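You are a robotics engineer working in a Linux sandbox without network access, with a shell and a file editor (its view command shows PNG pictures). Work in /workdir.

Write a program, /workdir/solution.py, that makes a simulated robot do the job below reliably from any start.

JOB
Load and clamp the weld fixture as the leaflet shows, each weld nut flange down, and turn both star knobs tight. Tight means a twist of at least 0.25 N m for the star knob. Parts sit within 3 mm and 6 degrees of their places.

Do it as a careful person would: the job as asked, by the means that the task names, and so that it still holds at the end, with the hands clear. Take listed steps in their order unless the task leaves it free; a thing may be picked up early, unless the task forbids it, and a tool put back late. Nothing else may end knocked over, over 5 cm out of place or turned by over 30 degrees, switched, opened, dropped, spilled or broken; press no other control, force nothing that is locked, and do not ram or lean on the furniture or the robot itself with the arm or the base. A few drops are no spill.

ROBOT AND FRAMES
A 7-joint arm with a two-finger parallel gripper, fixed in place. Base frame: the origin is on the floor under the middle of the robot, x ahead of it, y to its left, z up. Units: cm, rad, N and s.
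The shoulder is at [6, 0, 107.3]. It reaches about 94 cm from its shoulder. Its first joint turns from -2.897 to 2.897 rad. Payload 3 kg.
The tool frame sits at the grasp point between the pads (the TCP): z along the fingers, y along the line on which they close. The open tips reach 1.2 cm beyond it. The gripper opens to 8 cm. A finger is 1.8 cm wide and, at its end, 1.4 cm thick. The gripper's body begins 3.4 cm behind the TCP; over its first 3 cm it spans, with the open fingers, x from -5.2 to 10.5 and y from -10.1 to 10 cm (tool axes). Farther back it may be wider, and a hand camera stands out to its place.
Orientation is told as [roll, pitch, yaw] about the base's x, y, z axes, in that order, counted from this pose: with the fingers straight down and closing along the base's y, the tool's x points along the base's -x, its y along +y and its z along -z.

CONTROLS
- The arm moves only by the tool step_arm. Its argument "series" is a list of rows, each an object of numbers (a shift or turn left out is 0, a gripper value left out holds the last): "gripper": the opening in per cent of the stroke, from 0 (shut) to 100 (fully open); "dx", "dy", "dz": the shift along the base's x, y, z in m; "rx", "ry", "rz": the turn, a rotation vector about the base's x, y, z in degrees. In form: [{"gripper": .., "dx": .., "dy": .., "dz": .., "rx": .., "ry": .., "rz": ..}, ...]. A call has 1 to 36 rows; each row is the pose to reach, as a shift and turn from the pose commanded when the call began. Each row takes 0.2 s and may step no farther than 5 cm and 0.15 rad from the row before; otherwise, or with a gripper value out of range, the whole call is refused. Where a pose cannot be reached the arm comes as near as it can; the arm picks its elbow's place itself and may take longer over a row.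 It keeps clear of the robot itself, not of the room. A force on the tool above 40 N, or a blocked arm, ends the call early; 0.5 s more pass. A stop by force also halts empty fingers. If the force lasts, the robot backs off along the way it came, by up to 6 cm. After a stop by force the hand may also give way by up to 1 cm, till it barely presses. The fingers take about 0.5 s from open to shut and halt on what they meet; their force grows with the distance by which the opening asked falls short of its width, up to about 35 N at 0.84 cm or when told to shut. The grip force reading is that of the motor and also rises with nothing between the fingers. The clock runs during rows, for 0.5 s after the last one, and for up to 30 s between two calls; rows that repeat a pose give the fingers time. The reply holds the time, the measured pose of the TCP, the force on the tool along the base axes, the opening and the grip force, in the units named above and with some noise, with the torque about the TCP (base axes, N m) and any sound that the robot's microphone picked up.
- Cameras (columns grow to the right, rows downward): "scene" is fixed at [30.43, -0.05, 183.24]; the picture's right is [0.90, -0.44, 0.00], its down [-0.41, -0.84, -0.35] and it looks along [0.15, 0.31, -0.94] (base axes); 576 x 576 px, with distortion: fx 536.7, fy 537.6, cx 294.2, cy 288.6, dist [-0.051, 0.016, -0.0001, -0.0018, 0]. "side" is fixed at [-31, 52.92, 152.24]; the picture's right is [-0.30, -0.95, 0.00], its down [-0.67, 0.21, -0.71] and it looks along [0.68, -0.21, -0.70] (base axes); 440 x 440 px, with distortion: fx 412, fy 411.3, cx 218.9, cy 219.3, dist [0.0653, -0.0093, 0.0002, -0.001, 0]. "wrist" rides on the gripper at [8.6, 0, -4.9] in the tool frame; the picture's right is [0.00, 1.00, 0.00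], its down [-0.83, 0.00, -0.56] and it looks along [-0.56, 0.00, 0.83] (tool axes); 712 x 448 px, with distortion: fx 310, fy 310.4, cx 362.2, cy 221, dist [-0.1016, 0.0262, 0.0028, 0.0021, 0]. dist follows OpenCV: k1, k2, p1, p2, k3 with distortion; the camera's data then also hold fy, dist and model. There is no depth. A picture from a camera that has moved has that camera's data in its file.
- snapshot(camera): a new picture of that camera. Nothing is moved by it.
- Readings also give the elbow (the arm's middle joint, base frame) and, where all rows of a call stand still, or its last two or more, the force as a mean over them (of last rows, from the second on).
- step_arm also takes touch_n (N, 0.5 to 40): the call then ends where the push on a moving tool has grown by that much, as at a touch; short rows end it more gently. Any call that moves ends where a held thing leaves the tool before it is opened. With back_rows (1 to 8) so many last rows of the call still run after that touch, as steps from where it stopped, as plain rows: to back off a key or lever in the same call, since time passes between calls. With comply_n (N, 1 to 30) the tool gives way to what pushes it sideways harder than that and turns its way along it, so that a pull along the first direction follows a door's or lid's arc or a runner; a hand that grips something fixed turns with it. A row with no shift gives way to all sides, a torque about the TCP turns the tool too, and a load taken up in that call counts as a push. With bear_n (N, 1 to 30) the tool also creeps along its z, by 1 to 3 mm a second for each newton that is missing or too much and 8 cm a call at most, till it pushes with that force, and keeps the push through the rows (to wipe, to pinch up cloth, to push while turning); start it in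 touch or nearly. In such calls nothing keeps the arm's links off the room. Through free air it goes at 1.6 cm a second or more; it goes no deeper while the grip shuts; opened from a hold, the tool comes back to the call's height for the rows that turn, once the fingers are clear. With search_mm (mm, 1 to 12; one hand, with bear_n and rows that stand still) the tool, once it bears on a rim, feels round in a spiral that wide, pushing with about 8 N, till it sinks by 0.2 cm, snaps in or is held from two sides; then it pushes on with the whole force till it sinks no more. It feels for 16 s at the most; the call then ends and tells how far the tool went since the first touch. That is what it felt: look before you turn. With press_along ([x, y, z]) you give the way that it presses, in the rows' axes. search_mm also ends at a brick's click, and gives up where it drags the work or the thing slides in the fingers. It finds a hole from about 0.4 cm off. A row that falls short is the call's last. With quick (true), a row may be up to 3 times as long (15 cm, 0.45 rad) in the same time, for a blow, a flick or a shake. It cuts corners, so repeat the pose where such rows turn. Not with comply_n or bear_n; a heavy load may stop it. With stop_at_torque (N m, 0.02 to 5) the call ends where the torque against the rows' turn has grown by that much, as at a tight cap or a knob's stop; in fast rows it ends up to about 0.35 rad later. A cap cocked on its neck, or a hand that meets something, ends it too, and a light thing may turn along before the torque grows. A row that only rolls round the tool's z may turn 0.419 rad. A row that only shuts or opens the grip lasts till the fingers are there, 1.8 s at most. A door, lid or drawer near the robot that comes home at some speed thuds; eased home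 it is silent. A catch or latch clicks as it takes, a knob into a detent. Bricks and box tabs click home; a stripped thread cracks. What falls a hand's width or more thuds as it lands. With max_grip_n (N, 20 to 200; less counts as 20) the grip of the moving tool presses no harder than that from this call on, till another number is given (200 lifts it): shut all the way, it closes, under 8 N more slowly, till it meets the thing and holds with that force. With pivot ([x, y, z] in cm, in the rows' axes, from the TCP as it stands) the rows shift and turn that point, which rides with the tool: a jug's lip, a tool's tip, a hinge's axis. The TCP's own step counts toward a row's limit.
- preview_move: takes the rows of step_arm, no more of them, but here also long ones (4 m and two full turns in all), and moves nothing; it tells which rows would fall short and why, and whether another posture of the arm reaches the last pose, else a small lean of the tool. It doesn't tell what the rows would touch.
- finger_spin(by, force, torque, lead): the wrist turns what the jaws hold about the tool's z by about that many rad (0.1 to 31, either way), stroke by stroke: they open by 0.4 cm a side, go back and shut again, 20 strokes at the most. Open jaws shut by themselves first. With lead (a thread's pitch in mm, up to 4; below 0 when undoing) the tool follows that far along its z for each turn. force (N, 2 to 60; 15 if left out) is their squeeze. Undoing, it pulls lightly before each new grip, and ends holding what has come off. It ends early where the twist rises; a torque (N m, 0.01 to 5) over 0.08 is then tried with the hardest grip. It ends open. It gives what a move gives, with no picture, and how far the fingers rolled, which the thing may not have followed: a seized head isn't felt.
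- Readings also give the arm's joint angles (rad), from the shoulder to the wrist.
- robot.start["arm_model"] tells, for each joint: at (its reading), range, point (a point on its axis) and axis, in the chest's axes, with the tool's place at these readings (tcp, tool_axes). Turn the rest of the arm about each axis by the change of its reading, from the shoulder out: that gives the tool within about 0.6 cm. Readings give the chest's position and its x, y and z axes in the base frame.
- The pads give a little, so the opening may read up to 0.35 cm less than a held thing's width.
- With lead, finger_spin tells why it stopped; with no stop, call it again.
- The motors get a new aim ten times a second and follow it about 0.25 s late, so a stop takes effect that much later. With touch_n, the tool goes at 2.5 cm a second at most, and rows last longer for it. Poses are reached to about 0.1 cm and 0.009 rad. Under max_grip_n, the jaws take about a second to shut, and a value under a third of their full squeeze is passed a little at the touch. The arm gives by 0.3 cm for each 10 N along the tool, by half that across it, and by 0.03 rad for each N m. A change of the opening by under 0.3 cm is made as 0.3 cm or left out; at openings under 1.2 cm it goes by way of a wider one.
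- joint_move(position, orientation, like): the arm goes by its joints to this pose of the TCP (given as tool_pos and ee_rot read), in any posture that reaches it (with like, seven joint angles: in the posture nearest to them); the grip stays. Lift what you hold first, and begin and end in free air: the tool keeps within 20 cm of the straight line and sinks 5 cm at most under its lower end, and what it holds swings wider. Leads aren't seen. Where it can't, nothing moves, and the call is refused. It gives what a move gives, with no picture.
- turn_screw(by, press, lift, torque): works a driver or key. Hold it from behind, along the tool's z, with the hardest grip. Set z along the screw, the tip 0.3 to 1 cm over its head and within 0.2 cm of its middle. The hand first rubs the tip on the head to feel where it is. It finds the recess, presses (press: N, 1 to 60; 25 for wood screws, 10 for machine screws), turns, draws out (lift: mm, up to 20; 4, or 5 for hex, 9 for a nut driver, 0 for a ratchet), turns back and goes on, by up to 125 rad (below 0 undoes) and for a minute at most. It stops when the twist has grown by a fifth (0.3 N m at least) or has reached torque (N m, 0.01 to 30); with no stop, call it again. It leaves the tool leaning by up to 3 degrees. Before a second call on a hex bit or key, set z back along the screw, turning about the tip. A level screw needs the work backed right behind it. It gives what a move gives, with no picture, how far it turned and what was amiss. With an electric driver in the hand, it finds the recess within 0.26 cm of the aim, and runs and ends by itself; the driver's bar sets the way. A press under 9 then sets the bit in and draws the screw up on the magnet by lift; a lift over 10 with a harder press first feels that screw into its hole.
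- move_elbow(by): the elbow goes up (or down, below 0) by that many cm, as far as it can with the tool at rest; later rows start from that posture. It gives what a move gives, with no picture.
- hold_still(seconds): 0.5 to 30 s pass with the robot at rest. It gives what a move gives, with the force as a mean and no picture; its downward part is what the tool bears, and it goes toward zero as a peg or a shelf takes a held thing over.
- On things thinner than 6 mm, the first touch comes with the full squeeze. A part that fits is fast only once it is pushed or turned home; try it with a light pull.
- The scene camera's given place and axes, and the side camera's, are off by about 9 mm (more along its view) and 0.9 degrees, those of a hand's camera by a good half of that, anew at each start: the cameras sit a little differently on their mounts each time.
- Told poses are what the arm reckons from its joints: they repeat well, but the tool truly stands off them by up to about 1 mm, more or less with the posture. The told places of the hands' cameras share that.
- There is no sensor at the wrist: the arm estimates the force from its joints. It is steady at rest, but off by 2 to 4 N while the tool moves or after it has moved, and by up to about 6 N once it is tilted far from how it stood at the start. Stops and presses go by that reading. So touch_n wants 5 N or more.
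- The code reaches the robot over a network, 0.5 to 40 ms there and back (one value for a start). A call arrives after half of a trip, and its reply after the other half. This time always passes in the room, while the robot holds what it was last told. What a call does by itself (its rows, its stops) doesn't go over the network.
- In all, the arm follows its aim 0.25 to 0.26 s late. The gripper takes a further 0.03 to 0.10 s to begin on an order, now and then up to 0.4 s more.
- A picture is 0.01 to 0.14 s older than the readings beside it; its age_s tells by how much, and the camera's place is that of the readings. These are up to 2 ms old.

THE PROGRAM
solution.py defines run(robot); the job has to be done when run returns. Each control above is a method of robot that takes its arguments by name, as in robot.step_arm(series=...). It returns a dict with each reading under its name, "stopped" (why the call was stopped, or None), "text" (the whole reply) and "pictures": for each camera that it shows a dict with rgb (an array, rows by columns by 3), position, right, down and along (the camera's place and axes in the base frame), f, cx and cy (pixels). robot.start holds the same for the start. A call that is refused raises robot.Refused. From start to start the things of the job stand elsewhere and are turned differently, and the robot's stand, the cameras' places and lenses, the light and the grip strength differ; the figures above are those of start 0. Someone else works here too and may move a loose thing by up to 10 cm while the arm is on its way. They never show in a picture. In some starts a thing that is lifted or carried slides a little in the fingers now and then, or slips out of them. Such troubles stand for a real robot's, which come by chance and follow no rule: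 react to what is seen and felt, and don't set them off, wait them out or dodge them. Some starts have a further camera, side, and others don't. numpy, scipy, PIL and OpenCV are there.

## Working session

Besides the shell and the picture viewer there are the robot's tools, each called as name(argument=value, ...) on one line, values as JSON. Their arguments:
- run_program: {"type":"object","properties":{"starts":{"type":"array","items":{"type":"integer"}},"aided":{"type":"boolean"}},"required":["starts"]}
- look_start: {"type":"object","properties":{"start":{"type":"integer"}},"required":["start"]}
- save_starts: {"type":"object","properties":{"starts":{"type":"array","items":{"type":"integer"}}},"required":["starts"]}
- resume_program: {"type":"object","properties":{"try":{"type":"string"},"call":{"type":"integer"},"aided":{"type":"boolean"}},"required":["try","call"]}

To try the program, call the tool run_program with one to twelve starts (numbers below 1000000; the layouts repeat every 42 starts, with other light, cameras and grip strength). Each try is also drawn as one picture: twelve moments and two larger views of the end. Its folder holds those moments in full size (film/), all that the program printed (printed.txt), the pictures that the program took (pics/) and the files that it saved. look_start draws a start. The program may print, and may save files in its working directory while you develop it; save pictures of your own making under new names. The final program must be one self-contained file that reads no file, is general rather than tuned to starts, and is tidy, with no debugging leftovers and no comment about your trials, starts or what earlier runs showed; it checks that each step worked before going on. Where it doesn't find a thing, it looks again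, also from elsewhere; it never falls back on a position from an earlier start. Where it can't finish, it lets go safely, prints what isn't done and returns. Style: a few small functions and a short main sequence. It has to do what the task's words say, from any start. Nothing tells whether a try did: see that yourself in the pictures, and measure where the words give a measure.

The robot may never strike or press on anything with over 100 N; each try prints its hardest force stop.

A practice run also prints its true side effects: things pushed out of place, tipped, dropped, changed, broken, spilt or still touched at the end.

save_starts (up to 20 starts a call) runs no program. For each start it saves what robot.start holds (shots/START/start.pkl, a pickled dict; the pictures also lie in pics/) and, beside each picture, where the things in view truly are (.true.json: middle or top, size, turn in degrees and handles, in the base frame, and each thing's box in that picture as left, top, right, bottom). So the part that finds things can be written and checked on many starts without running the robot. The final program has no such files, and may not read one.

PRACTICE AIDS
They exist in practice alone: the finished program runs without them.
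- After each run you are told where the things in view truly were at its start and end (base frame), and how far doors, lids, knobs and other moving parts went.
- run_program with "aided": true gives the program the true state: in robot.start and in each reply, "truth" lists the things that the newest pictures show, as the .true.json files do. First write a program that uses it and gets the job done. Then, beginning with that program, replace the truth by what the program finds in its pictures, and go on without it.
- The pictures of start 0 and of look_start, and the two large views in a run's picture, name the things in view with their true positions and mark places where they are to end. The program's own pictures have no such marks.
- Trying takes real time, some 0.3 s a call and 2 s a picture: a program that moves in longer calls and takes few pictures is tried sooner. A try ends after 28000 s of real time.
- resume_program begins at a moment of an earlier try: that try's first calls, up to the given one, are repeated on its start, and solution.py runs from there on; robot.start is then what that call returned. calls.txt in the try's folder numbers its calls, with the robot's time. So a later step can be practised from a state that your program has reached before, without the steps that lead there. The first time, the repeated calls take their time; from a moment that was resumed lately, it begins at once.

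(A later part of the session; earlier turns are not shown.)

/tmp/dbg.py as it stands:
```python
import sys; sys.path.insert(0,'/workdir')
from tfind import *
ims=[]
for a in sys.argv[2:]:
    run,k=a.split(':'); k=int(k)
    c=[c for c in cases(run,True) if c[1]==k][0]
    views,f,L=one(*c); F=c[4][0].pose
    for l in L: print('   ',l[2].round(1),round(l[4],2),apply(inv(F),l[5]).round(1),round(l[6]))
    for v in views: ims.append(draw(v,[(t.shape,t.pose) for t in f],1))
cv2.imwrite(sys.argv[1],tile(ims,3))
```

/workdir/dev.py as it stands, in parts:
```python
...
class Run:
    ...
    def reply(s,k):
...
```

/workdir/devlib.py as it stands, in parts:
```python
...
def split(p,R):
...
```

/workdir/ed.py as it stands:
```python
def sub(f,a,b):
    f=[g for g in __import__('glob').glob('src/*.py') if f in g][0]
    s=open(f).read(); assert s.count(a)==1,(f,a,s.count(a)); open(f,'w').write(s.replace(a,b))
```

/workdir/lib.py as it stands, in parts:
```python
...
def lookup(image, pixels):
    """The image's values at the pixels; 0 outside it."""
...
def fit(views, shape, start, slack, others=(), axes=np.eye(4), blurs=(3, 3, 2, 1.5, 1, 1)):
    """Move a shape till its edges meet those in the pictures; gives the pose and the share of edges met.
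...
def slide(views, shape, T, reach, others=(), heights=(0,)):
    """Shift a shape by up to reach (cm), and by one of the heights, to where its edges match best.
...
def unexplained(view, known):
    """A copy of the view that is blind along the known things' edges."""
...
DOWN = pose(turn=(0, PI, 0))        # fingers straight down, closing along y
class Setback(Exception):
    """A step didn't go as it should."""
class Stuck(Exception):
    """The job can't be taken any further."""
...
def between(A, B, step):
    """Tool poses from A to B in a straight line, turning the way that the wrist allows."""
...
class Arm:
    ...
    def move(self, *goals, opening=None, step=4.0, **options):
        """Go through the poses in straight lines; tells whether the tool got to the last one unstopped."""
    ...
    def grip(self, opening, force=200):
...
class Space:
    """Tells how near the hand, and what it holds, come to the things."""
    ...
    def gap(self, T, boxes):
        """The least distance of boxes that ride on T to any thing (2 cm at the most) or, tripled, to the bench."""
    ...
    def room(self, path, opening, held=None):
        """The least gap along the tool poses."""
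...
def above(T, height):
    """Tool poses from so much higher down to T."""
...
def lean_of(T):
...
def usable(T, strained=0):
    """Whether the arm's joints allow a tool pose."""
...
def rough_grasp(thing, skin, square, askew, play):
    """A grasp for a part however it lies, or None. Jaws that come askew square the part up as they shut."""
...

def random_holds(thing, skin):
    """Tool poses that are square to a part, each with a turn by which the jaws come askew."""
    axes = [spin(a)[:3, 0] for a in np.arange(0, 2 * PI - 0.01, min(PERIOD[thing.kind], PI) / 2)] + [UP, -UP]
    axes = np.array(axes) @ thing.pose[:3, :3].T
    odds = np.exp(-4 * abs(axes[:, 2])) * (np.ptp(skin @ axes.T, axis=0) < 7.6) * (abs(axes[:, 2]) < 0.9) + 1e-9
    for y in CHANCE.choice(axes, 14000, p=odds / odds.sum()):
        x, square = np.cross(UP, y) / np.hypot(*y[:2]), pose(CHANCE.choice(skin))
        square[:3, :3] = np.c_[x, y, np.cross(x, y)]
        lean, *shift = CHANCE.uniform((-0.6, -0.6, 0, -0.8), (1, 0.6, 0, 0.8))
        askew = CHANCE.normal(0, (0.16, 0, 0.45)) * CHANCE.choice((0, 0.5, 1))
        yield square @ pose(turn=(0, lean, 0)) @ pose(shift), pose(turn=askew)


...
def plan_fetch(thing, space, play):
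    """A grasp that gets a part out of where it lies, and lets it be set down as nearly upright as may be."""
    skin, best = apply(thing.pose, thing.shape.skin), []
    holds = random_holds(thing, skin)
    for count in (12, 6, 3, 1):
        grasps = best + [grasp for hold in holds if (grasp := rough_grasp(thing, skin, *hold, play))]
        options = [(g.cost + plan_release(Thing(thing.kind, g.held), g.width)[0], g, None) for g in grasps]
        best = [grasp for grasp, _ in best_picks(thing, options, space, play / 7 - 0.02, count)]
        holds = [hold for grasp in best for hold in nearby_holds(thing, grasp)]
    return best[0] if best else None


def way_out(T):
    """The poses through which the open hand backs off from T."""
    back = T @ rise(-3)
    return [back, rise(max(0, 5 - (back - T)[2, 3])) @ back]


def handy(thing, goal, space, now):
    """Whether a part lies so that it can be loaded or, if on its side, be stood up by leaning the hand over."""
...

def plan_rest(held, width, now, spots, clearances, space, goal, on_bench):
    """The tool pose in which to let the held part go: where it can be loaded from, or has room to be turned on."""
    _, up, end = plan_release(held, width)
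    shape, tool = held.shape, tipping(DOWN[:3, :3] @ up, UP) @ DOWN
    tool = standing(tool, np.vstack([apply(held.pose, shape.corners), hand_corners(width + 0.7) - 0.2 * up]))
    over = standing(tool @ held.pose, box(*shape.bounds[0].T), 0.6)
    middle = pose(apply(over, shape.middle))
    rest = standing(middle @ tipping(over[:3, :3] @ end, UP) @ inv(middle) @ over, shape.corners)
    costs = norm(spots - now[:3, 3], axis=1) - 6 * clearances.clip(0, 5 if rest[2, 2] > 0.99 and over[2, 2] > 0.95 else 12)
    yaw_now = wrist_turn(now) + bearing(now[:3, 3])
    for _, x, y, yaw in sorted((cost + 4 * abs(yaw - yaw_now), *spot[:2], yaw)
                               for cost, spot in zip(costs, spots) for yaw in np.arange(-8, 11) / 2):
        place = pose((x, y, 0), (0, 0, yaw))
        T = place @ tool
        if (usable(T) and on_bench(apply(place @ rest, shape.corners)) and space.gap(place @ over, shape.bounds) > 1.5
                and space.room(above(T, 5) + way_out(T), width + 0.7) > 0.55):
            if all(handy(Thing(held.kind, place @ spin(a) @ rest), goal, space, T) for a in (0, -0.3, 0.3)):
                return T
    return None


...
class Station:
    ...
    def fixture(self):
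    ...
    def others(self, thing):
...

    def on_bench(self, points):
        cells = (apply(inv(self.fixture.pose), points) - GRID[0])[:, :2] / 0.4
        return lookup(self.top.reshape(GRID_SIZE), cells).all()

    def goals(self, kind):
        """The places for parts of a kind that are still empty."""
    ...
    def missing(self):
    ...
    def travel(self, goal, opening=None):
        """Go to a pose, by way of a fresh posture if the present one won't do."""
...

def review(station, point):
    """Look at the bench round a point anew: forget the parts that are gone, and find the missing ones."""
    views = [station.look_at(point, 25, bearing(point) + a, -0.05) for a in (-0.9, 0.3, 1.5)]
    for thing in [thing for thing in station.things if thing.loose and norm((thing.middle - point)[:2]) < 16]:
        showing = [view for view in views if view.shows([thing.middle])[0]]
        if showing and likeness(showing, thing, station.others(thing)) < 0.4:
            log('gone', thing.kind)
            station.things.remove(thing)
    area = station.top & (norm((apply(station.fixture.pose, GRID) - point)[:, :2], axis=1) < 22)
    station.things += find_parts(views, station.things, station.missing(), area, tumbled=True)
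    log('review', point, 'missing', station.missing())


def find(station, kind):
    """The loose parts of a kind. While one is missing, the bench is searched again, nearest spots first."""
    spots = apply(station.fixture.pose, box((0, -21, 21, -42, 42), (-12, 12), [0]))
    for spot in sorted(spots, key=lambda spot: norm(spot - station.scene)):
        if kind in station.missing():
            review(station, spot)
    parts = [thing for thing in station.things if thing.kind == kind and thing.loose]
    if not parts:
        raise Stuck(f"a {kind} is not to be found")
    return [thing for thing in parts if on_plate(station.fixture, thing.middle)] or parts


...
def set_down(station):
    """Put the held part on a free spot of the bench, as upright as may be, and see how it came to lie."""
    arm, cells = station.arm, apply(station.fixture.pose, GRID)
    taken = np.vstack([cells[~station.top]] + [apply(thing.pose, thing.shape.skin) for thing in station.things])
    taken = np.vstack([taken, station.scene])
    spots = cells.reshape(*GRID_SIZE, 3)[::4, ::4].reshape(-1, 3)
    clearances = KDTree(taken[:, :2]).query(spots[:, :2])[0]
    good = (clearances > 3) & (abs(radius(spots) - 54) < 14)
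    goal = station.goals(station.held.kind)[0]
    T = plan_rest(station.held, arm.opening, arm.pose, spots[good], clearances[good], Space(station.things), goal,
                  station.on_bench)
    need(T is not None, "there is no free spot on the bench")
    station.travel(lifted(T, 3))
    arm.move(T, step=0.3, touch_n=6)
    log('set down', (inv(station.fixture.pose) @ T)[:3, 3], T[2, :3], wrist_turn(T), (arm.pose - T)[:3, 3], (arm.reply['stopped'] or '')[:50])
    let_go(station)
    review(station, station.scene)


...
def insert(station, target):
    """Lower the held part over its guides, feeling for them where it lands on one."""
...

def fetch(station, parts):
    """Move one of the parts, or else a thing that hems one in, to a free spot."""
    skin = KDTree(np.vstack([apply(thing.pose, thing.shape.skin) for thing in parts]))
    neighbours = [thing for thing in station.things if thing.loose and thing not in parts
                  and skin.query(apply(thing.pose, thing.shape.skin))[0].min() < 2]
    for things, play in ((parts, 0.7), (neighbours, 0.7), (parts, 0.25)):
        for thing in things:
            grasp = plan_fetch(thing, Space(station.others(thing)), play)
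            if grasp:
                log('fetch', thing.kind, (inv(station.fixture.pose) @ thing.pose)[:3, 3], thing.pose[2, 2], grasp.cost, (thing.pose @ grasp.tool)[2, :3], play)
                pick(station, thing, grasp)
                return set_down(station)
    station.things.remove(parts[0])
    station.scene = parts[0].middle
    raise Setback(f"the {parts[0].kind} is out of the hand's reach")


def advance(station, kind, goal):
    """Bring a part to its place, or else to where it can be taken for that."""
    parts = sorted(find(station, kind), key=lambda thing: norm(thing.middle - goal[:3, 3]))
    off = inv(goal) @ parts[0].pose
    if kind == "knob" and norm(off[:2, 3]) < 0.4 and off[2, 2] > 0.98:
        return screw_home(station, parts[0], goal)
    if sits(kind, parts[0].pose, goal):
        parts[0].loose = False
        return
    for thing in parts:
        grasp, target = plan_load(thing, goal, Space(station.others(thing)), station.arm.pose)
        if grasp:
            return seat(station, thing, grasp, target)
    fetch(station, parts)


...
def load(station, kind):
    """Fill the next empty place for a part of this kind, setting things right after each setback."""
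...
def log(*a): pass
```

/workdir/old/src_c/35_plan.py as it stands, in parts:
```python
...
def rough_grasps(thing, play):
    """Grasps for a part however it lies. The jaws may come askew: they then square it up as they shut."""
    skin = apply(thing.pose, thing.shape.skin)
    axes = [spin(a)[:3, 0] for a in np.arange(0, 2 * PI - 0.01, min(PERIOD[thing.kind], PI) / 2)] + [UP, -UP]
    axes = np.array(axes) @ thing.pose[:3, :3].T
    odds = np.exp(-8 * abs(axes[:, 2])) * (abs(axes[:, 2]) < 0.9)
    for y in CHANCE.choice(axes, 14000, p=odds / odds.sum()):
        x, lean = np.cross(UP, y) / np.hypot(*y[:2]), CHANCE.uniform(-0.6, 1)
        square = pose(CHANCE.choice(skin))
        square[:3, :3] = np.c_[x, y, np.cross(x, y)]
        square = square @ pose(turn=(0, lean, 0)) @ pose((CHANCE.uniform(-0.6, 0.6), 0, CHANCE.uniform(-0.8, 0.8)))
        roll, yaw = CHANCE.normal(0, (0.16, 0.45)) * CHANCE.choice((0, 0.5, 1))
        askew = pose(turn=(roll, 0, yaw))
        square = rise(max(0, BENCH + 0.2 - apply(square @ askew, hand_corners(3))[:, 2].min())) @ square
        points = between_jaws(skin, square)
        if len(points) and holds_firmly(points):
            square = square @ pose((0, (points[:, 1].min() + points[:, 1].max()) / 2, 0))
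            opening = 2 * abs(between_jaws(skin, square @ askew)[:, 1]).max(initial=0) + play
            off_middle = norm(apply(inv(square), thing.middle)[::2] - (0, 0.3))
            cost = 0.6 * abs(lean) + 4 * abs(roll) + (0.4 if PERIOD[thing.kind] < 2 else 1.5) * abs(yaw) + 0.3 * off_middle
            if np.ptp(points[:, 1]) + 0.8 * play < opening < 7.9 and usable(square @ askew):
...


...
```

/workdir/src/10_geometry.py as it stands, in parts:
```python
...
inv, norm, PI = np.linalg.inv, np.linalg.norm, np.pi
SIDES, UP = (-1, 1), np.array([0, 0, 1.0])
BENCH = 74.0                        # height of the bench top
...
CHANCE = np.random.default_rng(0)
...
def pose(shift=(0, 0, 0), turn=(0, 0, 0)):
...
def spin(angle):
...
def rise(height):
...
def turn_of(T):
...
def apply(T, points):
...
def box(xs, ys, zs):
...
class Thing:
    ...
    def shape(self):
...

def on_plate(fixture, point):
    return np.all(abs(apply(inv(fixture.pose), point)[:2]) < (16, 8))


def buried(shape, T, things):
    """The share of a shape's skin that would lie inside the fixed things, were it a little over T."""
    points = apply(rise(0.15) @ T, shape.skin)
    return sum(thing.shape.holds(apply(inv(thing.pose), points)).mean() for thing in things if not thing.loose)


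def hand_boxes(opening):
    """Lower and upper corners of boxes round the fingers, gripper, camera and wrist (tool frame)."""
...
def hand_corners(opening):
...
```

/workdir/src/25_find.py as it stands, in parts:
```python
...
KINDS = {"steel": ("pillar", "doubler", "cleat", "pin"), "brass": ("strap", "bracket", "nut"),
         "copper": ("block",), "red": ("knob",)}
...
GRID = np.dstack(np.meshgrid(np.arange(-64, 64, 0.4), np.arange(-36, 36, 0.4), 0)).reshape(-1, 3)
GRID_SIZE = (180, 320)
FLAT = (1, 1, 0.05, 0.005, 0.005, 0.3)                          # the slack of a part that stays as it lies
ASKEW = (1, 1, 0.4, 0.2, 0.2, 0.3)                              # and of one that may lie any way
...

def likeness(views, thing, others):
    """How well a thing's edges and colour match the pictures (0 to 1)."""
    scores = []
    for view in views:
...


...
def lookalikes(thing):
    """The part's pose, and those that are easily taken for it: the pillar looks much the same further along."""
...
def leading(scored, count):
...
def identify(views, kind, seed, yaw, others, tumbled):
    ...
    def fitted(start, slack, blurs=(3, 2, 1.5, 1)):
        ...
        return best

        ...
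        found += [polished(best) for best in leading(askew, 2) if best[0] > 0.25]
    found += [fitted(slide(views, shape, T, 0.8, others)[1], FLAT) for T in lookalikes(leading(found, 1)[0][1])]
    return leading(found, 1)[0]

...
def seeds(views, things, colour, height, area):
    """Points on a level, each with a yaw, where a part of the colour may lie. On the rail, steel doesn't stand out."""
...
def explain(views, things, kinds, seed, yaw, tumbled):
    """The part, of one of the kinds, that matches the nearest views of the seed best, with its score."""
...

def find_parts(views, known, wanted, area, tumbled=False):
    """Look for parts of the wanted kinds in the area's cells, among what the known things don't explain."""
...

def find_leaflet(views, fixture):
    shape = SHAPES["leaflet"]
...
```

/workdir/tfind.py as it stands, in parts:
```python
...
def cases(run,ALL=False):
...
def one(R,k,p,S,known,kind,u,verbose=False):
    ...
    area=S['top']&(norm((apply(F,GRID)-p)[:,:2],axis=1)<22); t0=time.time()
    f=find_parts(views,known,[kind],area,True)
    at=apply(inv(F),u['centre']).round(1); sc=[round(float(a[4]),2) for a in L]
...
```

View /workdir/v/a.png

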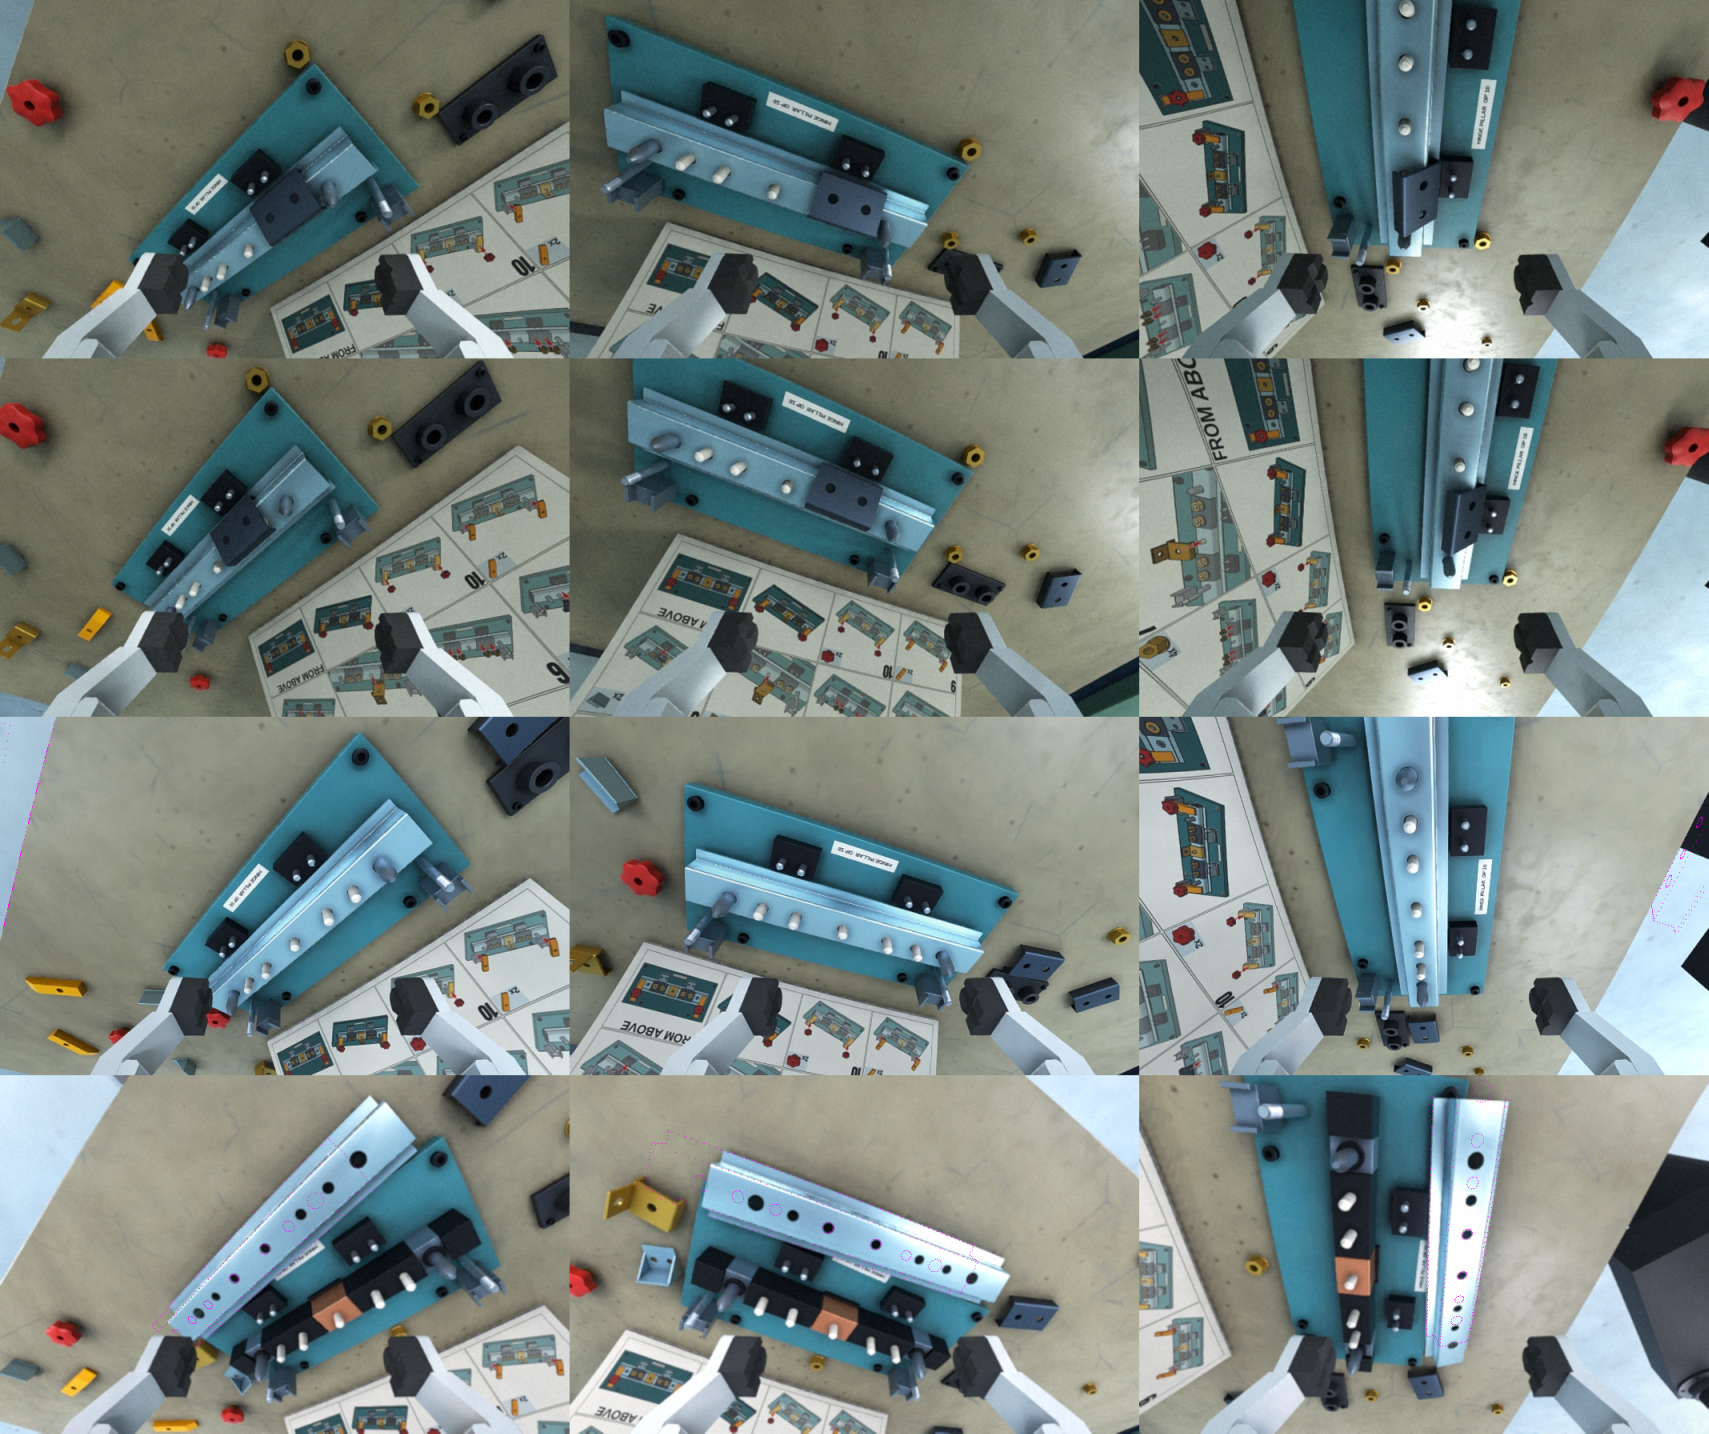

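```bash
cd /workdir && python - <<'E'
from ed import sub
s=open('src/25_find.py').read()
a=s.index('def find_parts'); b=s.index('def find_leaflet')
s=s[:a]+'''def find_parts(views, known, wanted, top, point=None, least=0.45):
    """Look for the wanted parts among what the known things don't explain: upright on the bench top or,
    if a point is given, lying any way round it. A poor match over the fixture waits for a better one."""
    things, wanted, doubtful, tumbled = list(known), list(wanted), [], point is not None
    area = top & (norm((apply(known[0].pose, GRID) - point)[:, :2], axis=1) < 22) if tumbled else top

    def accept(thing):
        things.append(thing)
        wanted.remove(thing.kind)

    for height, colour in itertools.product((0.6, 1.8, 3.2, 4.8) if tumbled else (0.6, 1.8, 3.2), KINDS):
        spots = seeds(views, things, colour, height, area)
        while (kinds := [kind for kind in KINDS[colour] if kind in wanted]) and (spot := next(spots, None)):
            score, thing = explain(views, things, kinds, *spot, tumbled)
            if tumbled and least < score < 0.7 and on_plate(known[0], thing.middle):
                doubtful.append((score, thing))
                if score > 0.5:
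                    break
            elif score > (0.45 if on_bench(known[0], top, [thing.middle]) else 0.6):
                accept(thing)
    for _, thing in leading(doubtful, len(doubtful)):
        if thing.kind in wanted and all(norm(thing.middle - other.middle) > 3 for other in things[len(known):]):
            accept(thing)
    return things[len(known):]


'''+s[b:]
open('src/25_find.py','w').write(s)
sub('10','''def on_plate(fixture, point):
    return np.all(abs(apply(inv(fixture.pose), point)[:2]) < (16, 8))


''','')
sub('25','''def likeness(''','''def on_plate(fixture, point):
    return np.all(abs(apply(inv(fixture.pose), point)[:2]) < (16, 8))


def on_bench(fixture, top, points):
    return lookup(top.reshape(GRID_SIZE), (apply(inv(fixture.pose), points) - GRID[0])[:, :2] / 0.4).all()


def likeness(''')
sub('25','''    found += [fitted(slide(views, shape, T, 0.8, others)[1], FLAT) for T in lookalikes(leading(found, 1)[0][1])]
''','''    found += [fitted(slide(views, shape, T, 0.8, others)[1], FLAT if T[2, 2] > 0.999 else ASKEW)
              for T in lookalikes(leading(found, 1)[0][1])]
''')
sub('40','''    def on_bench(self, points):
        cells = (apply(inv(self.fixture.pose), points) - GRID[0])[:, :2] / 0.4
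        return lookup(self.top.reshape(GRID_SIZE), cells).all()

''','')
sub('40','''Space(station.things), goal,
                  station.on_bench)''','''Space(station.things), goal,
                  station.top)''')
sub('35','space, goal, on_bench):','space, goal, top):')
sub('35','''        if (usable(T) and on_bench(apply(place @ rest, shape.corners)) and space.gap(place @ over, shape.bounds) > 1.5
                and space.room(above(T, 5) + way_out(T), width + 0.7) > 0.55):
            if all(handy(Thing(held.kind, place @ spin(a) @ rest), goal, space, T) for a in (0, -0.3, 0.3)):
                return T
''','''        if (usable(T) and on_bench(space.things[0], top, apply(place @ rest, shape.corners))
                and space.gap(place @ over, shape.bounds) > 1.5
                and space.room(above(T, 5) + way_out(T), width + 0.7) > 0.55
                and all(handy(Thing(held.kind, place @ spin(a) @ rest), goal, space, T) for a in (0, -0.3, 0.3))):
            return T
''')
sub('40','def review(station, point):','def review(station, point, least=0.45):')
sub('40','''    area = station.top & (norm((apply(station.fixture.pose, GRID) - point)[:, :2], axis=1) < 22)
    station.things += find_parts(views, station.things, station.missing(), area, tumbled=True)
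''','''    station.things += find_parts(views, station.things, station.missing(), station.top, point, least)
''')
sub('40','''    for spot in sorted(spots, key=lambda spot: norm(spot - station.scene)):
        if kind in station.missing():
            review(station, spot)
    parts = [thing for thing in station.things if thing.kind == kind and thing.loose]
    if not parts:
        raise Stuck(f"a {kind} is not to be found")
''','''    for spot in sorted(spots, key=lambda spot: norm(spot - station.scene)):
        if kind in station.missing():
            review(station, spot)
    if kind in station.missing():
        review(station, station.fixture.middle, least=0.33)
    parts = [thing for thing in station.things if thing.kind == kind and thing.loose]
''')
sub('40','''    parts = sorted(find(station, kind), key=lambda thing: norm(thing.middle - goal[:3, 3]))
''','''    parts = sorted(find(station, kind), key=lambda thing: norm(thing.middle - goal[:3, 3]))
    if not parts:
        return uncover(station, kind)
''')
sub('40','''    station.things.remove(parts[0])
    station.scene = parts[0].middle
    raise Setback(f"the {parts[0].kind} is out of the hand's reach")
''','''    drag(station, parts[0])


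def uncover(station, kind):
    """Move a part that lies aslant, as it may lie on the missing one."""
    covers = [thing for thing in station.things if thing.loose and abs(thing.pose[2, 2]) < 0.997]
    if not covers:
        raise Stuck(f"a {kind} is not to be found")
    fetch(station, sorted(covers, key=lambda thing: -thing.shape.radius))
''')
sub('40','''def fetch(station, parts):''','''def drag(station, thing):
    """Press on a hemmed-in part with the shut fingers, and draw it to where it has more room."""
    arm, station.scene = station.arm, thing.middle
    T, shift = plan_drag(thing, Space(station.others(thing)))
    log('note drag', thing.kind, shift)
    if T is not None:
        arm.grip(0, 20)
        station.travel(rise(3) @ T)
        arm.move(rise(-0.6) @ T, step=0.3, touch_n=6)
        log('note pressed', (arm.pose - T)[:3, 3], arm.reply['wrist_force'], arm.reply['stopped'])
        arm.move(pose(shift - 0.15 * UP) @ arm.pose, step=0.5, touch_n=20)
        log('note dragged', (arm.pose - T)[:3, 3], arm.reply['wrist_force'], arm.reply['stopped'])
        arm.move(rise(5) @ arm.pose)
    station.things.remove(thing)
    review(station, station.scene)


def fetch(station, parts):''')
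sub('35','''def way_out(T):''','''def plan_drag(thing, space):
    """Where the shut fingers may press on a part, and the shift that takes it farthest from its neighbours."""
    skin, itself = apply(thing.pose, thing.shape.skin), Space([thing])
    walls = np.vstack([cloud for cloud, _, _ in space.clouds])
    walls = KDTree(walls[walls[:, 2] > skin[:, 2].min() + 0.4])

    def crowding(shift):
        sunk = [buried(thing.shape, pose(s * shift) @ thing.pose, space.things) for s in np.linspace(0, 1, 6)]
        return np.exp(-walls.query(skin + shift)[0] / 2).mean() + 20 * (max(sunk) - sunk[0]) + 0.005 * norm(shift)

    for shift in sorted(CHANCE.normal(0, (3, 3, 0), (300, 3)), key=crowding)[:20]:
        for point in sorted(CHANCE.choice(skin, 400), key=lambda point: norm((point - thing.middle)[:2]))[:200]:
            T = pose(point + 1.2 * UP, CHANCE.normal(0, (0.1, 0.1, 0))) @ spin(CHANCE.uniform(-PI, PI)) @ DOWN
            while itself.room([T], 0) < 0.05:
                T = rise(0.1) @ T
            path = above(T, 3) + between(rise(-0.3) @ T, pose(shift - 0.3 * UP) @ T, 1)
            if all(map(usable, path)) and space.room(path, 0) > 0.1:
                return T, shift
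    return None, None


def way_out(T):''')
sub('40','"""Move one of the parts, or else a thing that hems one in, to a free spot."""','"""Move one of the parts, or else a thing that hems one in, to a free spot; failing that, drag one."""')
s=open('tfind.py').read()
s=s.replace("f=find_parts(views,known,[kind],area,True)","f=find_parts(views,known,[kind],S['top'],p,float(os.environ.get('LEAST',.45)))")
open('tfind.py','w').write(s)
E
./build.sh && export OMP_NUM_THREADS=1 OPENBLAS_NUM_THREADS=1 && (LEAST=.33 timeout 570 python tfind.py 031_start43:37,68,107,120,140,147 > /tmp/new1.txt 2>&1 & LEAST=.33 timeout 570 python tfind.py 023_start18:53 031_start42:54 031_start46:57,61 031_start45:73 > /tmp/new2.txt 2>&1; wait); cat /tmp/new?.txt | cut -c1-220
```

```text
031_start43 37 pillar [0.3, -0.8, 5.4] e0.06 t38/38 [0.04, 0.74] 24s
031_start43 68 doubler [-6.4, -1.0, 4.4] e0.12 t43/43 [0.04, 0.43, 0.03, 0.39, 0.01, 0.04, 0.03, 0.03, 0.02] 81s
031_start43 107 doubler [-5.1, -1.0, 4.4] e0.13 t39/43 [0.04, 0.39, 0.03, 0.03, 0.04, 0.31, 0.02] 65s
031_start43 120 doubler [-3.9, -1.3, 4.6] e0.12 t51/54 [0.04, 0.4, 0.01, 0.4, 0.02, 0.02, 0.02] 65s
031_start43 140 doubler [-4.4, -1.0, 4.4] e0.13 t43/44 [0.02, 0.02, 0.03, 0.01, 0.01, 0.37, 0.02, 0.02, 0.03, 0.02] 89s
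031_start43 147 doubler [-6.9, -1.6, 4.6] e0.10 t61/58 [0.02, 0.04, 0.42, 0.01, 0.03, 0.03, 0.02, 0.03, 0.02] 80s
023_start18 53 pillar [0.7, -9.5, 2.1] e2.93 t13/13 WRONG [0.21, 0.55] 29s
031_start42 54 pillar [-0.6, -2.9, 4.6] e24.17 t130/100 WRONG [0.03, 0.29, 0.31, 0.03, 0.09, 0.03, 0.02, 0.03, 0.12, 0.03, 0.02, 0.48] 130s
031_start46 57 pillar [-0.1, 0.0, 3.2] e0.05 t0/0 [0.03, 0.04, 0.08, 0.58, 0.03, 0.86] 79s
031_start46 61 pillar [-0.1, 0.0, 3.2] e0.09 t1/0 [0.08, 0.04, 0.48, 0.87] 52s
```

```bash
cd /workdir && export OMP_NUM_THREADS=1 OPENBLAS_NUM_THREADS=1; python /tmp/dbg.py v/a.png 031_start42:54 > /tmp/o1 & python - <<'E' > /tmp/o2
from tfind import *
c=[c for c in cases('023_start18',True) if c[1]==53][0]
views,f,L=one(*c); t=f[0]; known=c[4]; u=c[6]
others=[o for o in known if norm(o.middle-t.middle)<o.shape.radius+18]
V=[unexplained(v,others) for v in views]
print(apply(inv(t.pose),u['centre'])-t.shape.middle)
for T in lookalikes(t):
    m,T1=slide(V,t.shape,T,0.8,others)
    T2,s=fit(V,t.shape,T1,ASKEW,others,blurs=(3,2,1.5,1))
    print(round(m,3),(inv(t.pose)@T1)[:3,3].round(2),(inv(t.pose)@T2)[:3,3].round(2),round(s,2),round(likeness(V,Thing('pillar',T2),others),2),round(buried(t.shape,T2,others),3),round(norm(apply(T2,t.shape.middle)-u['centre']),2))
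E
wait; cat /tmp/o1 /tmp/o2
```

```text
031_start42 54 pillar [-0.6, -2.9, 4.6] e24.13 t130/100 WRONG [0.03, 0.29, 0.32, 0.03, 0.09, 0.03, 0.02, 0.03, 0.12, 0.03, 0.02, 0.48] 127s
    [-13.3  -2.3   1.8] 0.03 [-0.  -2.4  0.9] 0
    [14.8 -2.4  1.8] 0.29 [14.3 -2.4  3.7] 73
    [12.6 -2.8  1.8] 0.32 [-1.3 -2.7  4.7] 101
    [-15.2  -2.7   3.2] 0.03 [-27.3  15.1   0.9] 0
    [12.4 -3.1  3.2] 0.09 [24.7  1.5  0.9] 0
    [-11.4  -3.1   3.2] 0.03 [9.2 0.2 1. ] 0
    [14.8 -2.2  3.2] 0.02 [24.7  2.5  0.9] 0
    [ 0.8 -3.1  3.2] 0.03 [8.8 0.  1. ] 0
    [ 9.7 -3.   3.2] 0.12 [23.3 -1.6  0.9] 0
    [-16.3  -1.3   3.2] 0.03 [-23.4 -14.9   0.9] 0
    [-14.7  -2.9   4.8] 0.02 [-11.8  -0.8   1. ] 0
    [ -0.6 -22.8   4.8] 0.48 [  8.6 -25.1   2.7] 130
023_start18 53 pillar [0.7, -9.5, 2.1] e2.93 t13/13 WRONG [0.21, 0.55] 28s
[-2.9262743  -0.01490072 -0.05363101]
1.254 [-9.  0.  0.] [-9.08  0.01 -0.04] 0.49 0.37 0.0 6.16
1.334 [-7.5  0.   0. ] [-7.34  0.01 -0.04] 0.56 0.44 0.0 4.42
1.465 [-6.  0.  0.] [-5.99  0.   -0.03] 0.58 0.48 0.0 3.07
1.387 [-3.58 -0.02 -0.02] [-3.69  0.   -0.01] 0.58 0.56 0.0 0.77
1.886 [-3.  0.  0.] [-2.96  0.   -0.05] 0.84 0.84 0.0 0.04
1.477 [-2.14 -0.    0.02] [-2.17  0.    0.  ] 0.61 0.58 0.0 0.76
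1.539 [-0.  0.  0.] [ 0.02 -0.   -0.  ] 0.62 0.55 0.0 2.95
1.455 [1.5 0.  0. ] [ 1.39  0.   -0.  ] 0.6 0.52 0.0 4.32
1.375 [3. 0. 0.] [ 3.14  0.   -0.  ] 0.54 0.45 0.0 6.06
1.345 [4.5 0.  0. ] [4.33 0.   0.  ] 0.56 0.47 0.0 7.25
1.234 [6. 0. 0.] [ 5.92  0.   -0.01] 0.49 0.39 0.0 8.85
1.271 [7.5 0.  0. ] [ 7.43  0.01 -0.03] 0.5 0.39 0.0 10.36
1.232 [8.58 0.04 0.  ] [ 8.59  0.01 -0.06] 0.52 0.4 0.0 11.52
```

View /workdir/v/a.png

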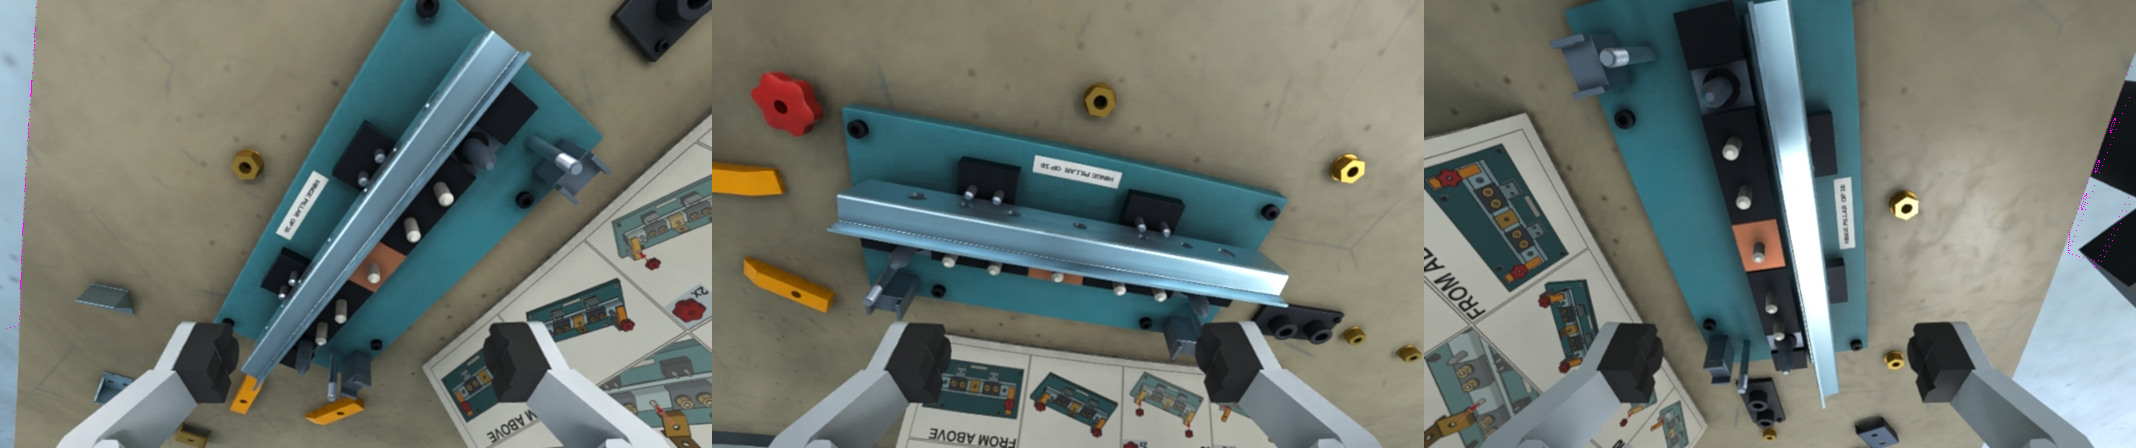

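```bash
cd /workdir && python - <<'E'
from ed import sub
sub('25','''    found += [fitted(slide(views, shape, T, 0.8, others)[1], FLAT if T[2, 2] > 0.999 else ASKEW)
              for T in lookalikes(leading(found, 1)[0][1])]
''','''    for _ in range(2):
        found += [fitted(slide(views, shape, T, 0.8, others)[1], FLAT if T[2, 2] > 0.999 else ASKEW)
                  for T in lookalikes(leading(found, 1)[0][1])]
''')
sub('25','elif score > (0.45 if on_bench(known[0], top, [thing.middle]) else 0.6):','elif score > (0.45 if on_bench(known[0], top, thing.middle + box((-3, 3), (-3, 3), [0])) else 0.55):')
E
./build.sh && export OMP_NUM_THREADS=1 OPENBLAS_NUM_THREADS=1 && (LEAST=.33 timeout 570 python tfind.py 031_start42:54 023_start18:53  > /tmp/new1.txt 2>&1 & python - <<'E'
from tfind import *
import time
for run,k in (('031_start42',148),('031_start43',225),('031_start45',64)):
    c=[c for c in cases(run,True) if c[1]==k][0]
    views,f,L=one(*c); t=f[0]; known=c[4]; F=known[0].pose; sp=Space(known)
    for i in range(2):
        t0=time.time(); T,sh=plan_drag(t,sp)
        if T is None: print('none'); continue
        g=plan_fetch(Thing(t.kind,pose(sh)@t.pose),sp,0.7)
        print('  press',apply(inv(F),T[:3,3]).round(1),'lean',round(lean_of(T),2),'shift',(F[:3,:3].T@sh).round(1),'then',g and round(g.cost,1),round(time.time()-t0))
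E
wait); cat /tmp/new1.txt | cut -c1-220
```

```text
031_start42 148 strap [-5.9, 4.8, 2.0] e0.11 t1/0 [0.95] 22s
  press [-6.   5.2  4.1] lean 0.19 shift [6.4 3.1 0. ] then 3.1 57
  press [-5.9  5.4  4. ] lean 0.1 shift [5.8 3.8 0. ] then 3.2 56
031_start43 225 strap [-7.3, 4.4, 2.0] e0.05 t179/180 [0.93] 20s
  press [-7.4  4.4  4.2] lean 0.19 shift [6.1 3.3 0. ] then None 40
  press [-7.7  4.8  4. ] lean 0.1 shift [5.4 4.1 0. ] then None 40
031_start45 64 doubler [-5.4, 6.7, 2.0] e0.06 t179/180 [0.54, 0.54, 0.04, 0.04, 0.01, 0.01, 0.04, 0.02, 0.02, 0.05] 94s
  press [-5.9  5.4  4. ] lean 0.05 shift [ 1.5 -0.7  0. ] then 3.7 32
  press [-5.2  5.4  4. ] lean 0.11 shift [ 1.8 -0.6  0. ] then None 30
031_start42 54 pillar [-0.6, -2.9, 4.6] e0.16 t99/100 [0.03, 0.3, 0.38, 0.14, 0.09, 0.03, 0.03, 0.04, 0.14, 0.03, 0.02, 0.48, 0.52] 158s
023_start18 53 pillar [0.7, -9.5, 2.1] e0.04 t13/13 [0.31, 0.84] 30s
```

```bash
cd /workdir && export OMP_NUM_THREADS=1 OPENBLAS_NUM_THREADS=1 && cat > /tmp/d2.py <<'E'
import sys; sys.path.insert(0,'/workdir')
from tfind import *
import time,pickle
for a in sys.argv[1:]:
    run,k=a.split(':'); k=int(k)
    c=[c for c in cases(run,True) if c[1]==k][0]
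    views,f,L=one(*c); t=f[0]; known=c[4]; F=known[0].pose; sp=Space(known)
    pickle.dump((t,known),open(f'/tmp/case_{run}.pkl','wb'))
    print('leaflet',(inv(F)@known[2].pose)[:2,3].round(1),'part',apply(inv(F),t.middle).round(1),np.degrees(turn_of(inv(F)@t.pose)).round())
    m=apply(inv(F),t.middle)
    for y in (5.5,6.5,7.5):
        row=[]
        for x in (-5,-2.5,0,3):
            sh=F[:3,:3]@(x-m[0],y-m[1],0); t0=time.time()
            g=plan_fetch(Thing(t.kind,pose(sh)@t.pose),sp,0.7)
            row.append(f'{g.cost:.1f}/{np.degrees(turn_of(g.held@g.tool))[2]:.0f}' if g else '-')
        print(y,row,round(time.time()-t0),flush=True)
E
python /tmp/d2.py 031_start43:225 031_start42:148 > /tmp/o1 & python /tmp/d2.py 031_start45:64 > /tmp/o2; python - <<'E'
import glob,pickle,numpy as np
o=[]
for d in sorted(glob.glob('runs/02[4-9]_*')):
    fs=sorted(glob.glob(d+'/state_*.pkl'))
    if fs:
        S=pickle.load(open(fs[0],'rb'))['things']; o.append((np.linalg.inv(S[0][1])@S[2][1])[:2,3].round().tolist())
print(sorted(o,key=lambda p:p[1]))
E
wait; cat /tmp/o1 /tmp/o2 | cut -c1-150
```

```text
Still running in the background as job /tmp/bash_jobs.1000/f6944fe80b3a (pid 9507).
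```

```bash
cat /tmp/bash_jobs.1000/f6944fe80b3a/stdout; cat /tmp/o1 /tmp/o2 | cut -c1-150
```

```text
[[-12.0, 12.0], [-12.0, 12.0], [11.0, 13.0], [11.0, 13.0], [-1.0, 15.0], [7.0, 15.0], [7.0, 16.0], [-1.0, 17.0], [-3.0, 18.0], [-1.0, 18.0], [-7.0, 18.0], [-2.0, 18.0], [1.0, 18.0], [4.0, 18.0], [-3.0, 18.0], [-7.0, 18.0], [-3.0, 18.0], [8.0, 19.0], [-5.0, 19.0], [1.0, 19.0], [6.0, 19.0], [-5.0, 19.0], [4.0, 19.0], [-1.0, 19.0], [-5.0, 19.0], [-3.0, 20.0], [-3.0, 20.0], [-6.0, 20.0], [-6.0, 20.0], [-3.0, 20.0], [1.0, 21.0], [-4.0, 21.0], [-4.0, 21.0], [-12.0, 21.0]]
031_start43 225 strap [-7.3, 4.4, 2.0] e0.05 t178/180 [0.93] 20s
leaflet [-9.5 13.1] part [-7.3  4.4  2. ] [-126. -127.   -2.]
5.5 ['-', '-', '-', '-'] 48
6.5 ['0.8/0', '1.3/-0', '-', '1.4/-5'] 63
7.5 ['-', '-', '6.4/-62', '-'] 47
031_start42 148 strap [-5.9, 4.8, 2.0] e0.11 t2/0 [0.95] 26s
leaflet [-9.8 14.4] part [-6.   4.8  2. ] [ 1. -2. 81.]
5.5 ['-', '-', '-', '4.6/38'] 61
031_start45 64 doubler [-5.4, 6.7, 2.0] e0.07 t179/180 [0.54, 0.55, 0.04, 0.04, 0.01, 0.01, 0.04, 0.02, 0.02, 0.05] 97s
leaflet [-3.4  8.6] part [-5.3  6.7  2. ] [-178.   21.    1.]
5.5 ['1.4/-2', '-', '0.9/-1', '-'] 40
6.5 ['-', '0.8/-1', '1.2/-7', '-'] 39
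7.5 ['-', '0.6/2', '1.2/-7', '1.6/-7'] 42
```

```bash
cd /workdir && kill -- -$(cat /tmp/bash_jobs.1000/f6944fe80b3a/pid); python - <<'E'
from ed import sub
sub('35','''    """Where the shut fingers may press on a part, and the shift that takes it farthest from its neighbours."""
    skin, itself = apply(thing.pose, thing.shape.skin), Space([thing])
    walls = np.vstack([cloud for cloud, _, _ in space.clouds])
    walls = KDTree(walls[walls[:, 2] > skin[:, 2].min() + 0.4])

    def crowding(shift):
        sunk = [buried(thing.shape, pose(s * shift) @ thing.pose, space.things) for s in np.linspace(0, 1, 6)]
        return np.exp(-walls.query(skin + shift)[0] / 2).mean() + 20 * (max(sunk) - sunk[0]) + 0.005 * norm(shift)

    for shift in sorted(CHANCE.normal(0, (3, 3, 0), (300, 3)), key=crowding)[:20]:
''','''    """Where the shut fingers may press on a part, and the shift that leaves most room to take it."""
    skin, itself = apply(thing.pose, thing.shape.skin), Space([thing])
    grasps = sorted(rough_grasps(thing, random_holds(thing, skin), 0.7), key=lambda grasp: grasp.cost)[:300:10]

    def cost(shift):
        path = [pose(s * shift) @ thing.pose for s in np.linspace(0, 1, 6)]
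        sunk = [buried(thing.shape, T, space.things) for T in path]
        room = max((space.room([path[-1] @ grasp.tool], grasp.opening) for grasp in grasps), default=0)
        return 100 * (max(sunk) - sunk[0]) + 0.03 * abs(norm(shift) - 3) - min(room, 1)

    for shift in sorted(CHANCE.normal(0, (3, 3, 0), (250, 3)), key=cost)[:20]:
''')
sub('35','''def random_holds(thing, skin):''','''def rough_grasps(thing, holds, play):
    skin = apply(thing.pose, thing.shape.skin)
    return [grasp for hold in holds if (grasp := rough_grasp(thing, skin, *hold, play))]


def random_holds(thing):''')
sub('35','''    axes = [spin(a)[:3, 0] for a in''','''    skin = apply(thing.pose, thing.shape.skin)
    axes = [spin(a)[:3, 0] for a in''')
sub('35','random_holds(thing, skin), 0.7)','random_holds(thing), 0.7)')
sub('35','''    skin, best = apply(thing.pose, thing.shape.skin), []
    holds = random_holds(thing, skin)
    for count in (12, 6, 3, 1):
        grasps = best + [grasp for hold in holds if (grasp := rough_grasp(thing, skin, *hold, play))]
''','''    best, holds = [], random_holds(thing)
    for count in (12, 6, 3, 1):
        grasps = best + rough_grasps(thing, holds, play)
''')
E
./build.sh; export OMP_NUM_THREADS=1 OPENBLAS_NUM_THREADS=1; ps aux --sort=-%cpu | head -4 | cut -c1-150; python - <<'E'
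from tfind import *
import time,pickle
for run in ('031_start42','031_start43','031_start45'):
    t,known=pickle.load(open(f'/tmp/case_{run}.pkl','rb')); F=known[0].pose; sp=Space(known)
    for i in range(2):
        t0=time.time(); T,sh=plan_drag(t,sp); t1=time.time()
        if T is None: print('none'); continue
        g=plan_fetch(Thing(t.kind,pose(sh)@t.pose),sp,0.7)
        print('  press',apply(inv(F),T[:3,3]).round(1),'lean',round(lean_of(T),2),'shift',(F[:3,:3].T@sh).round(1),'then',g and round(g.cost,1),round(t1-t0),round(time.time()-t1))
E
```

```text
USER       PID %CPU %MEM    VSZ   RSS TTY      STAT START   TIME COMMAND
root      1615  0.4  0.0      0     0 ?        I    Dec25   2:49 [kdamond.0]
root         1  0.3  0.3  66000 13720 ?        S<Ll Dec25   2:31 /process_api --firecracker-init --addr 0.0.0.0:2024 --max-ws-buffer-size 32768 --bloc
  press [-6.2  4.7  4.1] lean 0.19 shift [ 3.  -0.3  0. ] then None 30 52
  press [-5.9  4.7  4.1] lean 0.12 shift [3.  0.2 0. ] then None 33 51
  press [-7.5  4.6  4.2] lean 0.21 shift [2.9 0.2 0. ] then None 29 46
  press [-7.1  4.4  4. ] lean 0.06 shift [2.3 2.  0. ] then 0.8 27 47
  press [-4.5  5.1  4.2] lean 0.2 shift [ 3.1 -0.4  0. ] then 3.6 27 37
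  press [-4.8  7.3  4. ] lean 0.04 shift [ 2.4 -1.5  0. ] then 0.8 27 39
```

```bash
cd /workdir && python - <<'E'
from ed import sub
sub('35','''    square = rise(max(0, BENCH + 0.2 - apply(square @ askew, hand_corners(3))[:, 2].min())) @ square
''','''    floor = BENCH + PLATE * (skin[:, 2].min() > BENCH + PLATE - 0.25)
    square = rise(max(0, floor + 0.2 - apply(square @ askew, hand_corners(3))[:, 2].min())) @ square
''')
sub('10','''BENCH = 74.0                        # height of the bench top
''','''BENCH, PLATE = 74.0, 1.25           # heights of the bench top, and of the fixture's plate over it
''')
sub('35','''key=lambda grasp: grasp.cost)[:300:10]''','''key=lambda grasp: grasp.cost)[:600:15]''')
E
./build.sh; export OMP_NUM_THREADS=1 OPENBLAS_NUM_THREADS=1; cat > /tmp/d3.py <<'E'
import sys; sys.path.insert(0,'/workdir')
from tfind import *
import time,pickle
for run in sys.argv[1:]:
    t,known=pickle.load(open(f'/tmp/case_{run}.pkl','rb')); F=known[0].pose; sp=Space(known)
    for i in range(2):
        t0=time.time(); T,sh=plan_drag(t,sp); t1=time.time()
        if T is None: print('none'); continue
        g=plan_fetch(Thing(t.kind,pose(sh)@t.pose),sp,0.7)
        print(run,'press',apply(inv(F),T[:3,3]).round(1),'lean',round(lean_of(T),2),'shift',(F[:3,:3].T@sh).round(1),'then',g and round(g.cost,1),round(t1-t0),round(time.time()-t1),flush=True)
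E
python /tmp/d3.py 031_start42 031_start45 & python /tmp/d3.py 031_start43; wait
```

```text
031_start43 press [-7.4  3.9  4. ] lean 0.05 shift [2.3 1.9 0. ] then None 33 39
031_start42 press [-6.2  4.7  4.1] lean 0.19 shift [ 3.  -0.3  0. ] then None 40 45
031_start43 press [-7.4  4.7  4.1] lean 0.11 shift [ 2.9 -0.4  0. ] then None 34 38
031_start42 press [-5.9  4.7  4.1] lean 0.12 shift [3.  0.2 0. ] then None 40 44
031_start45 press [-5.8  5.6  3.9] lean 0.16 shift [ 3.1 -0.   0. ] then 0.6 32 47
031_start45 press [-4.4  6.   3.9] lean 0.02 shift [ 2.8 -0.7  0. ] then 1.9 31 32
```

```bash
cd /workdir && export OMP_NUM_THREADS=1 OPENBLAS_NUM_THREADS=1; python - <<'E'
from tfind import *
import pickle
t,known=pickle.load(open('/tmp/case_031_start42.pkl','rb')); F=known[0].pose
print((inv(F)@known[2].pose)[:3].round(2))
for x,y in ((-5,6.5),(-5,7.2),(-5,8),(0,7.2),(5,7.2)):
  for z in (2.7,3.2):
    T=F@pose((x,y,z))@DOWN
    print(x,y,z,[(i,[(o.kind,round(g,1)) for o in known if (g:=Space([o]).gap(T,b[None]))<.3]) for i,b in enumerate(hand_boxes(2.8)) if Space(known).gap(T,b[None])<.3])
E
```

```text
[[ 1.000e+00 -1.000e-02 -0.000e+00 -9.780e+00]
 [ 1.000e-02  1.000e+00  0.000e+00  1.435e+01]
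 [ 0.000e+00 -0.000e+00  1.000e+00  3.200e-01]]
-5 6.5 2.7 [(0, [('fixture', np.float64(0.3))]), (2, [('fixture', np.float64(0.3))]), (5, [('fixture', np.float64(0.0))])]
-5 6.5 3.2 [(5, [('fixture', np.float64(0.1))])]
-5 7.2 2.7 [(0, [('fixture', np.float64(0.3))]), (4, [('leaflet', np.float64(0.1))])]
-5 7.2 3.2 [(4, [('leaflet', np.float64(0.2))])]
-5 8 2.7 [(0, [('fixture', np.float64(0.3))]), (4, [('leaflet', np.float64(0.0))])]
-5 8 3.2 [(4, [('leaflet', np.float64(0.0))])]
0 7.2 2.7 [(0, [('fixture', np.float64(0.3))]), (4, [('leaflet', np.float64(0.1)), ('bracket', np.float64(0.0))])]
0 7.2 3.2 [(4, [('leaflet', np.float64(0.2)), ('bracket', np.float64(0.0))])]
5 7.2 2.7 [(0, [('fixture', np.float64(0.3))]), (4, [('leaflet', np.float64(0.0))])]
5 7.2 3.2 [(4, [('leaflet', np.float64(0.2))])]
```

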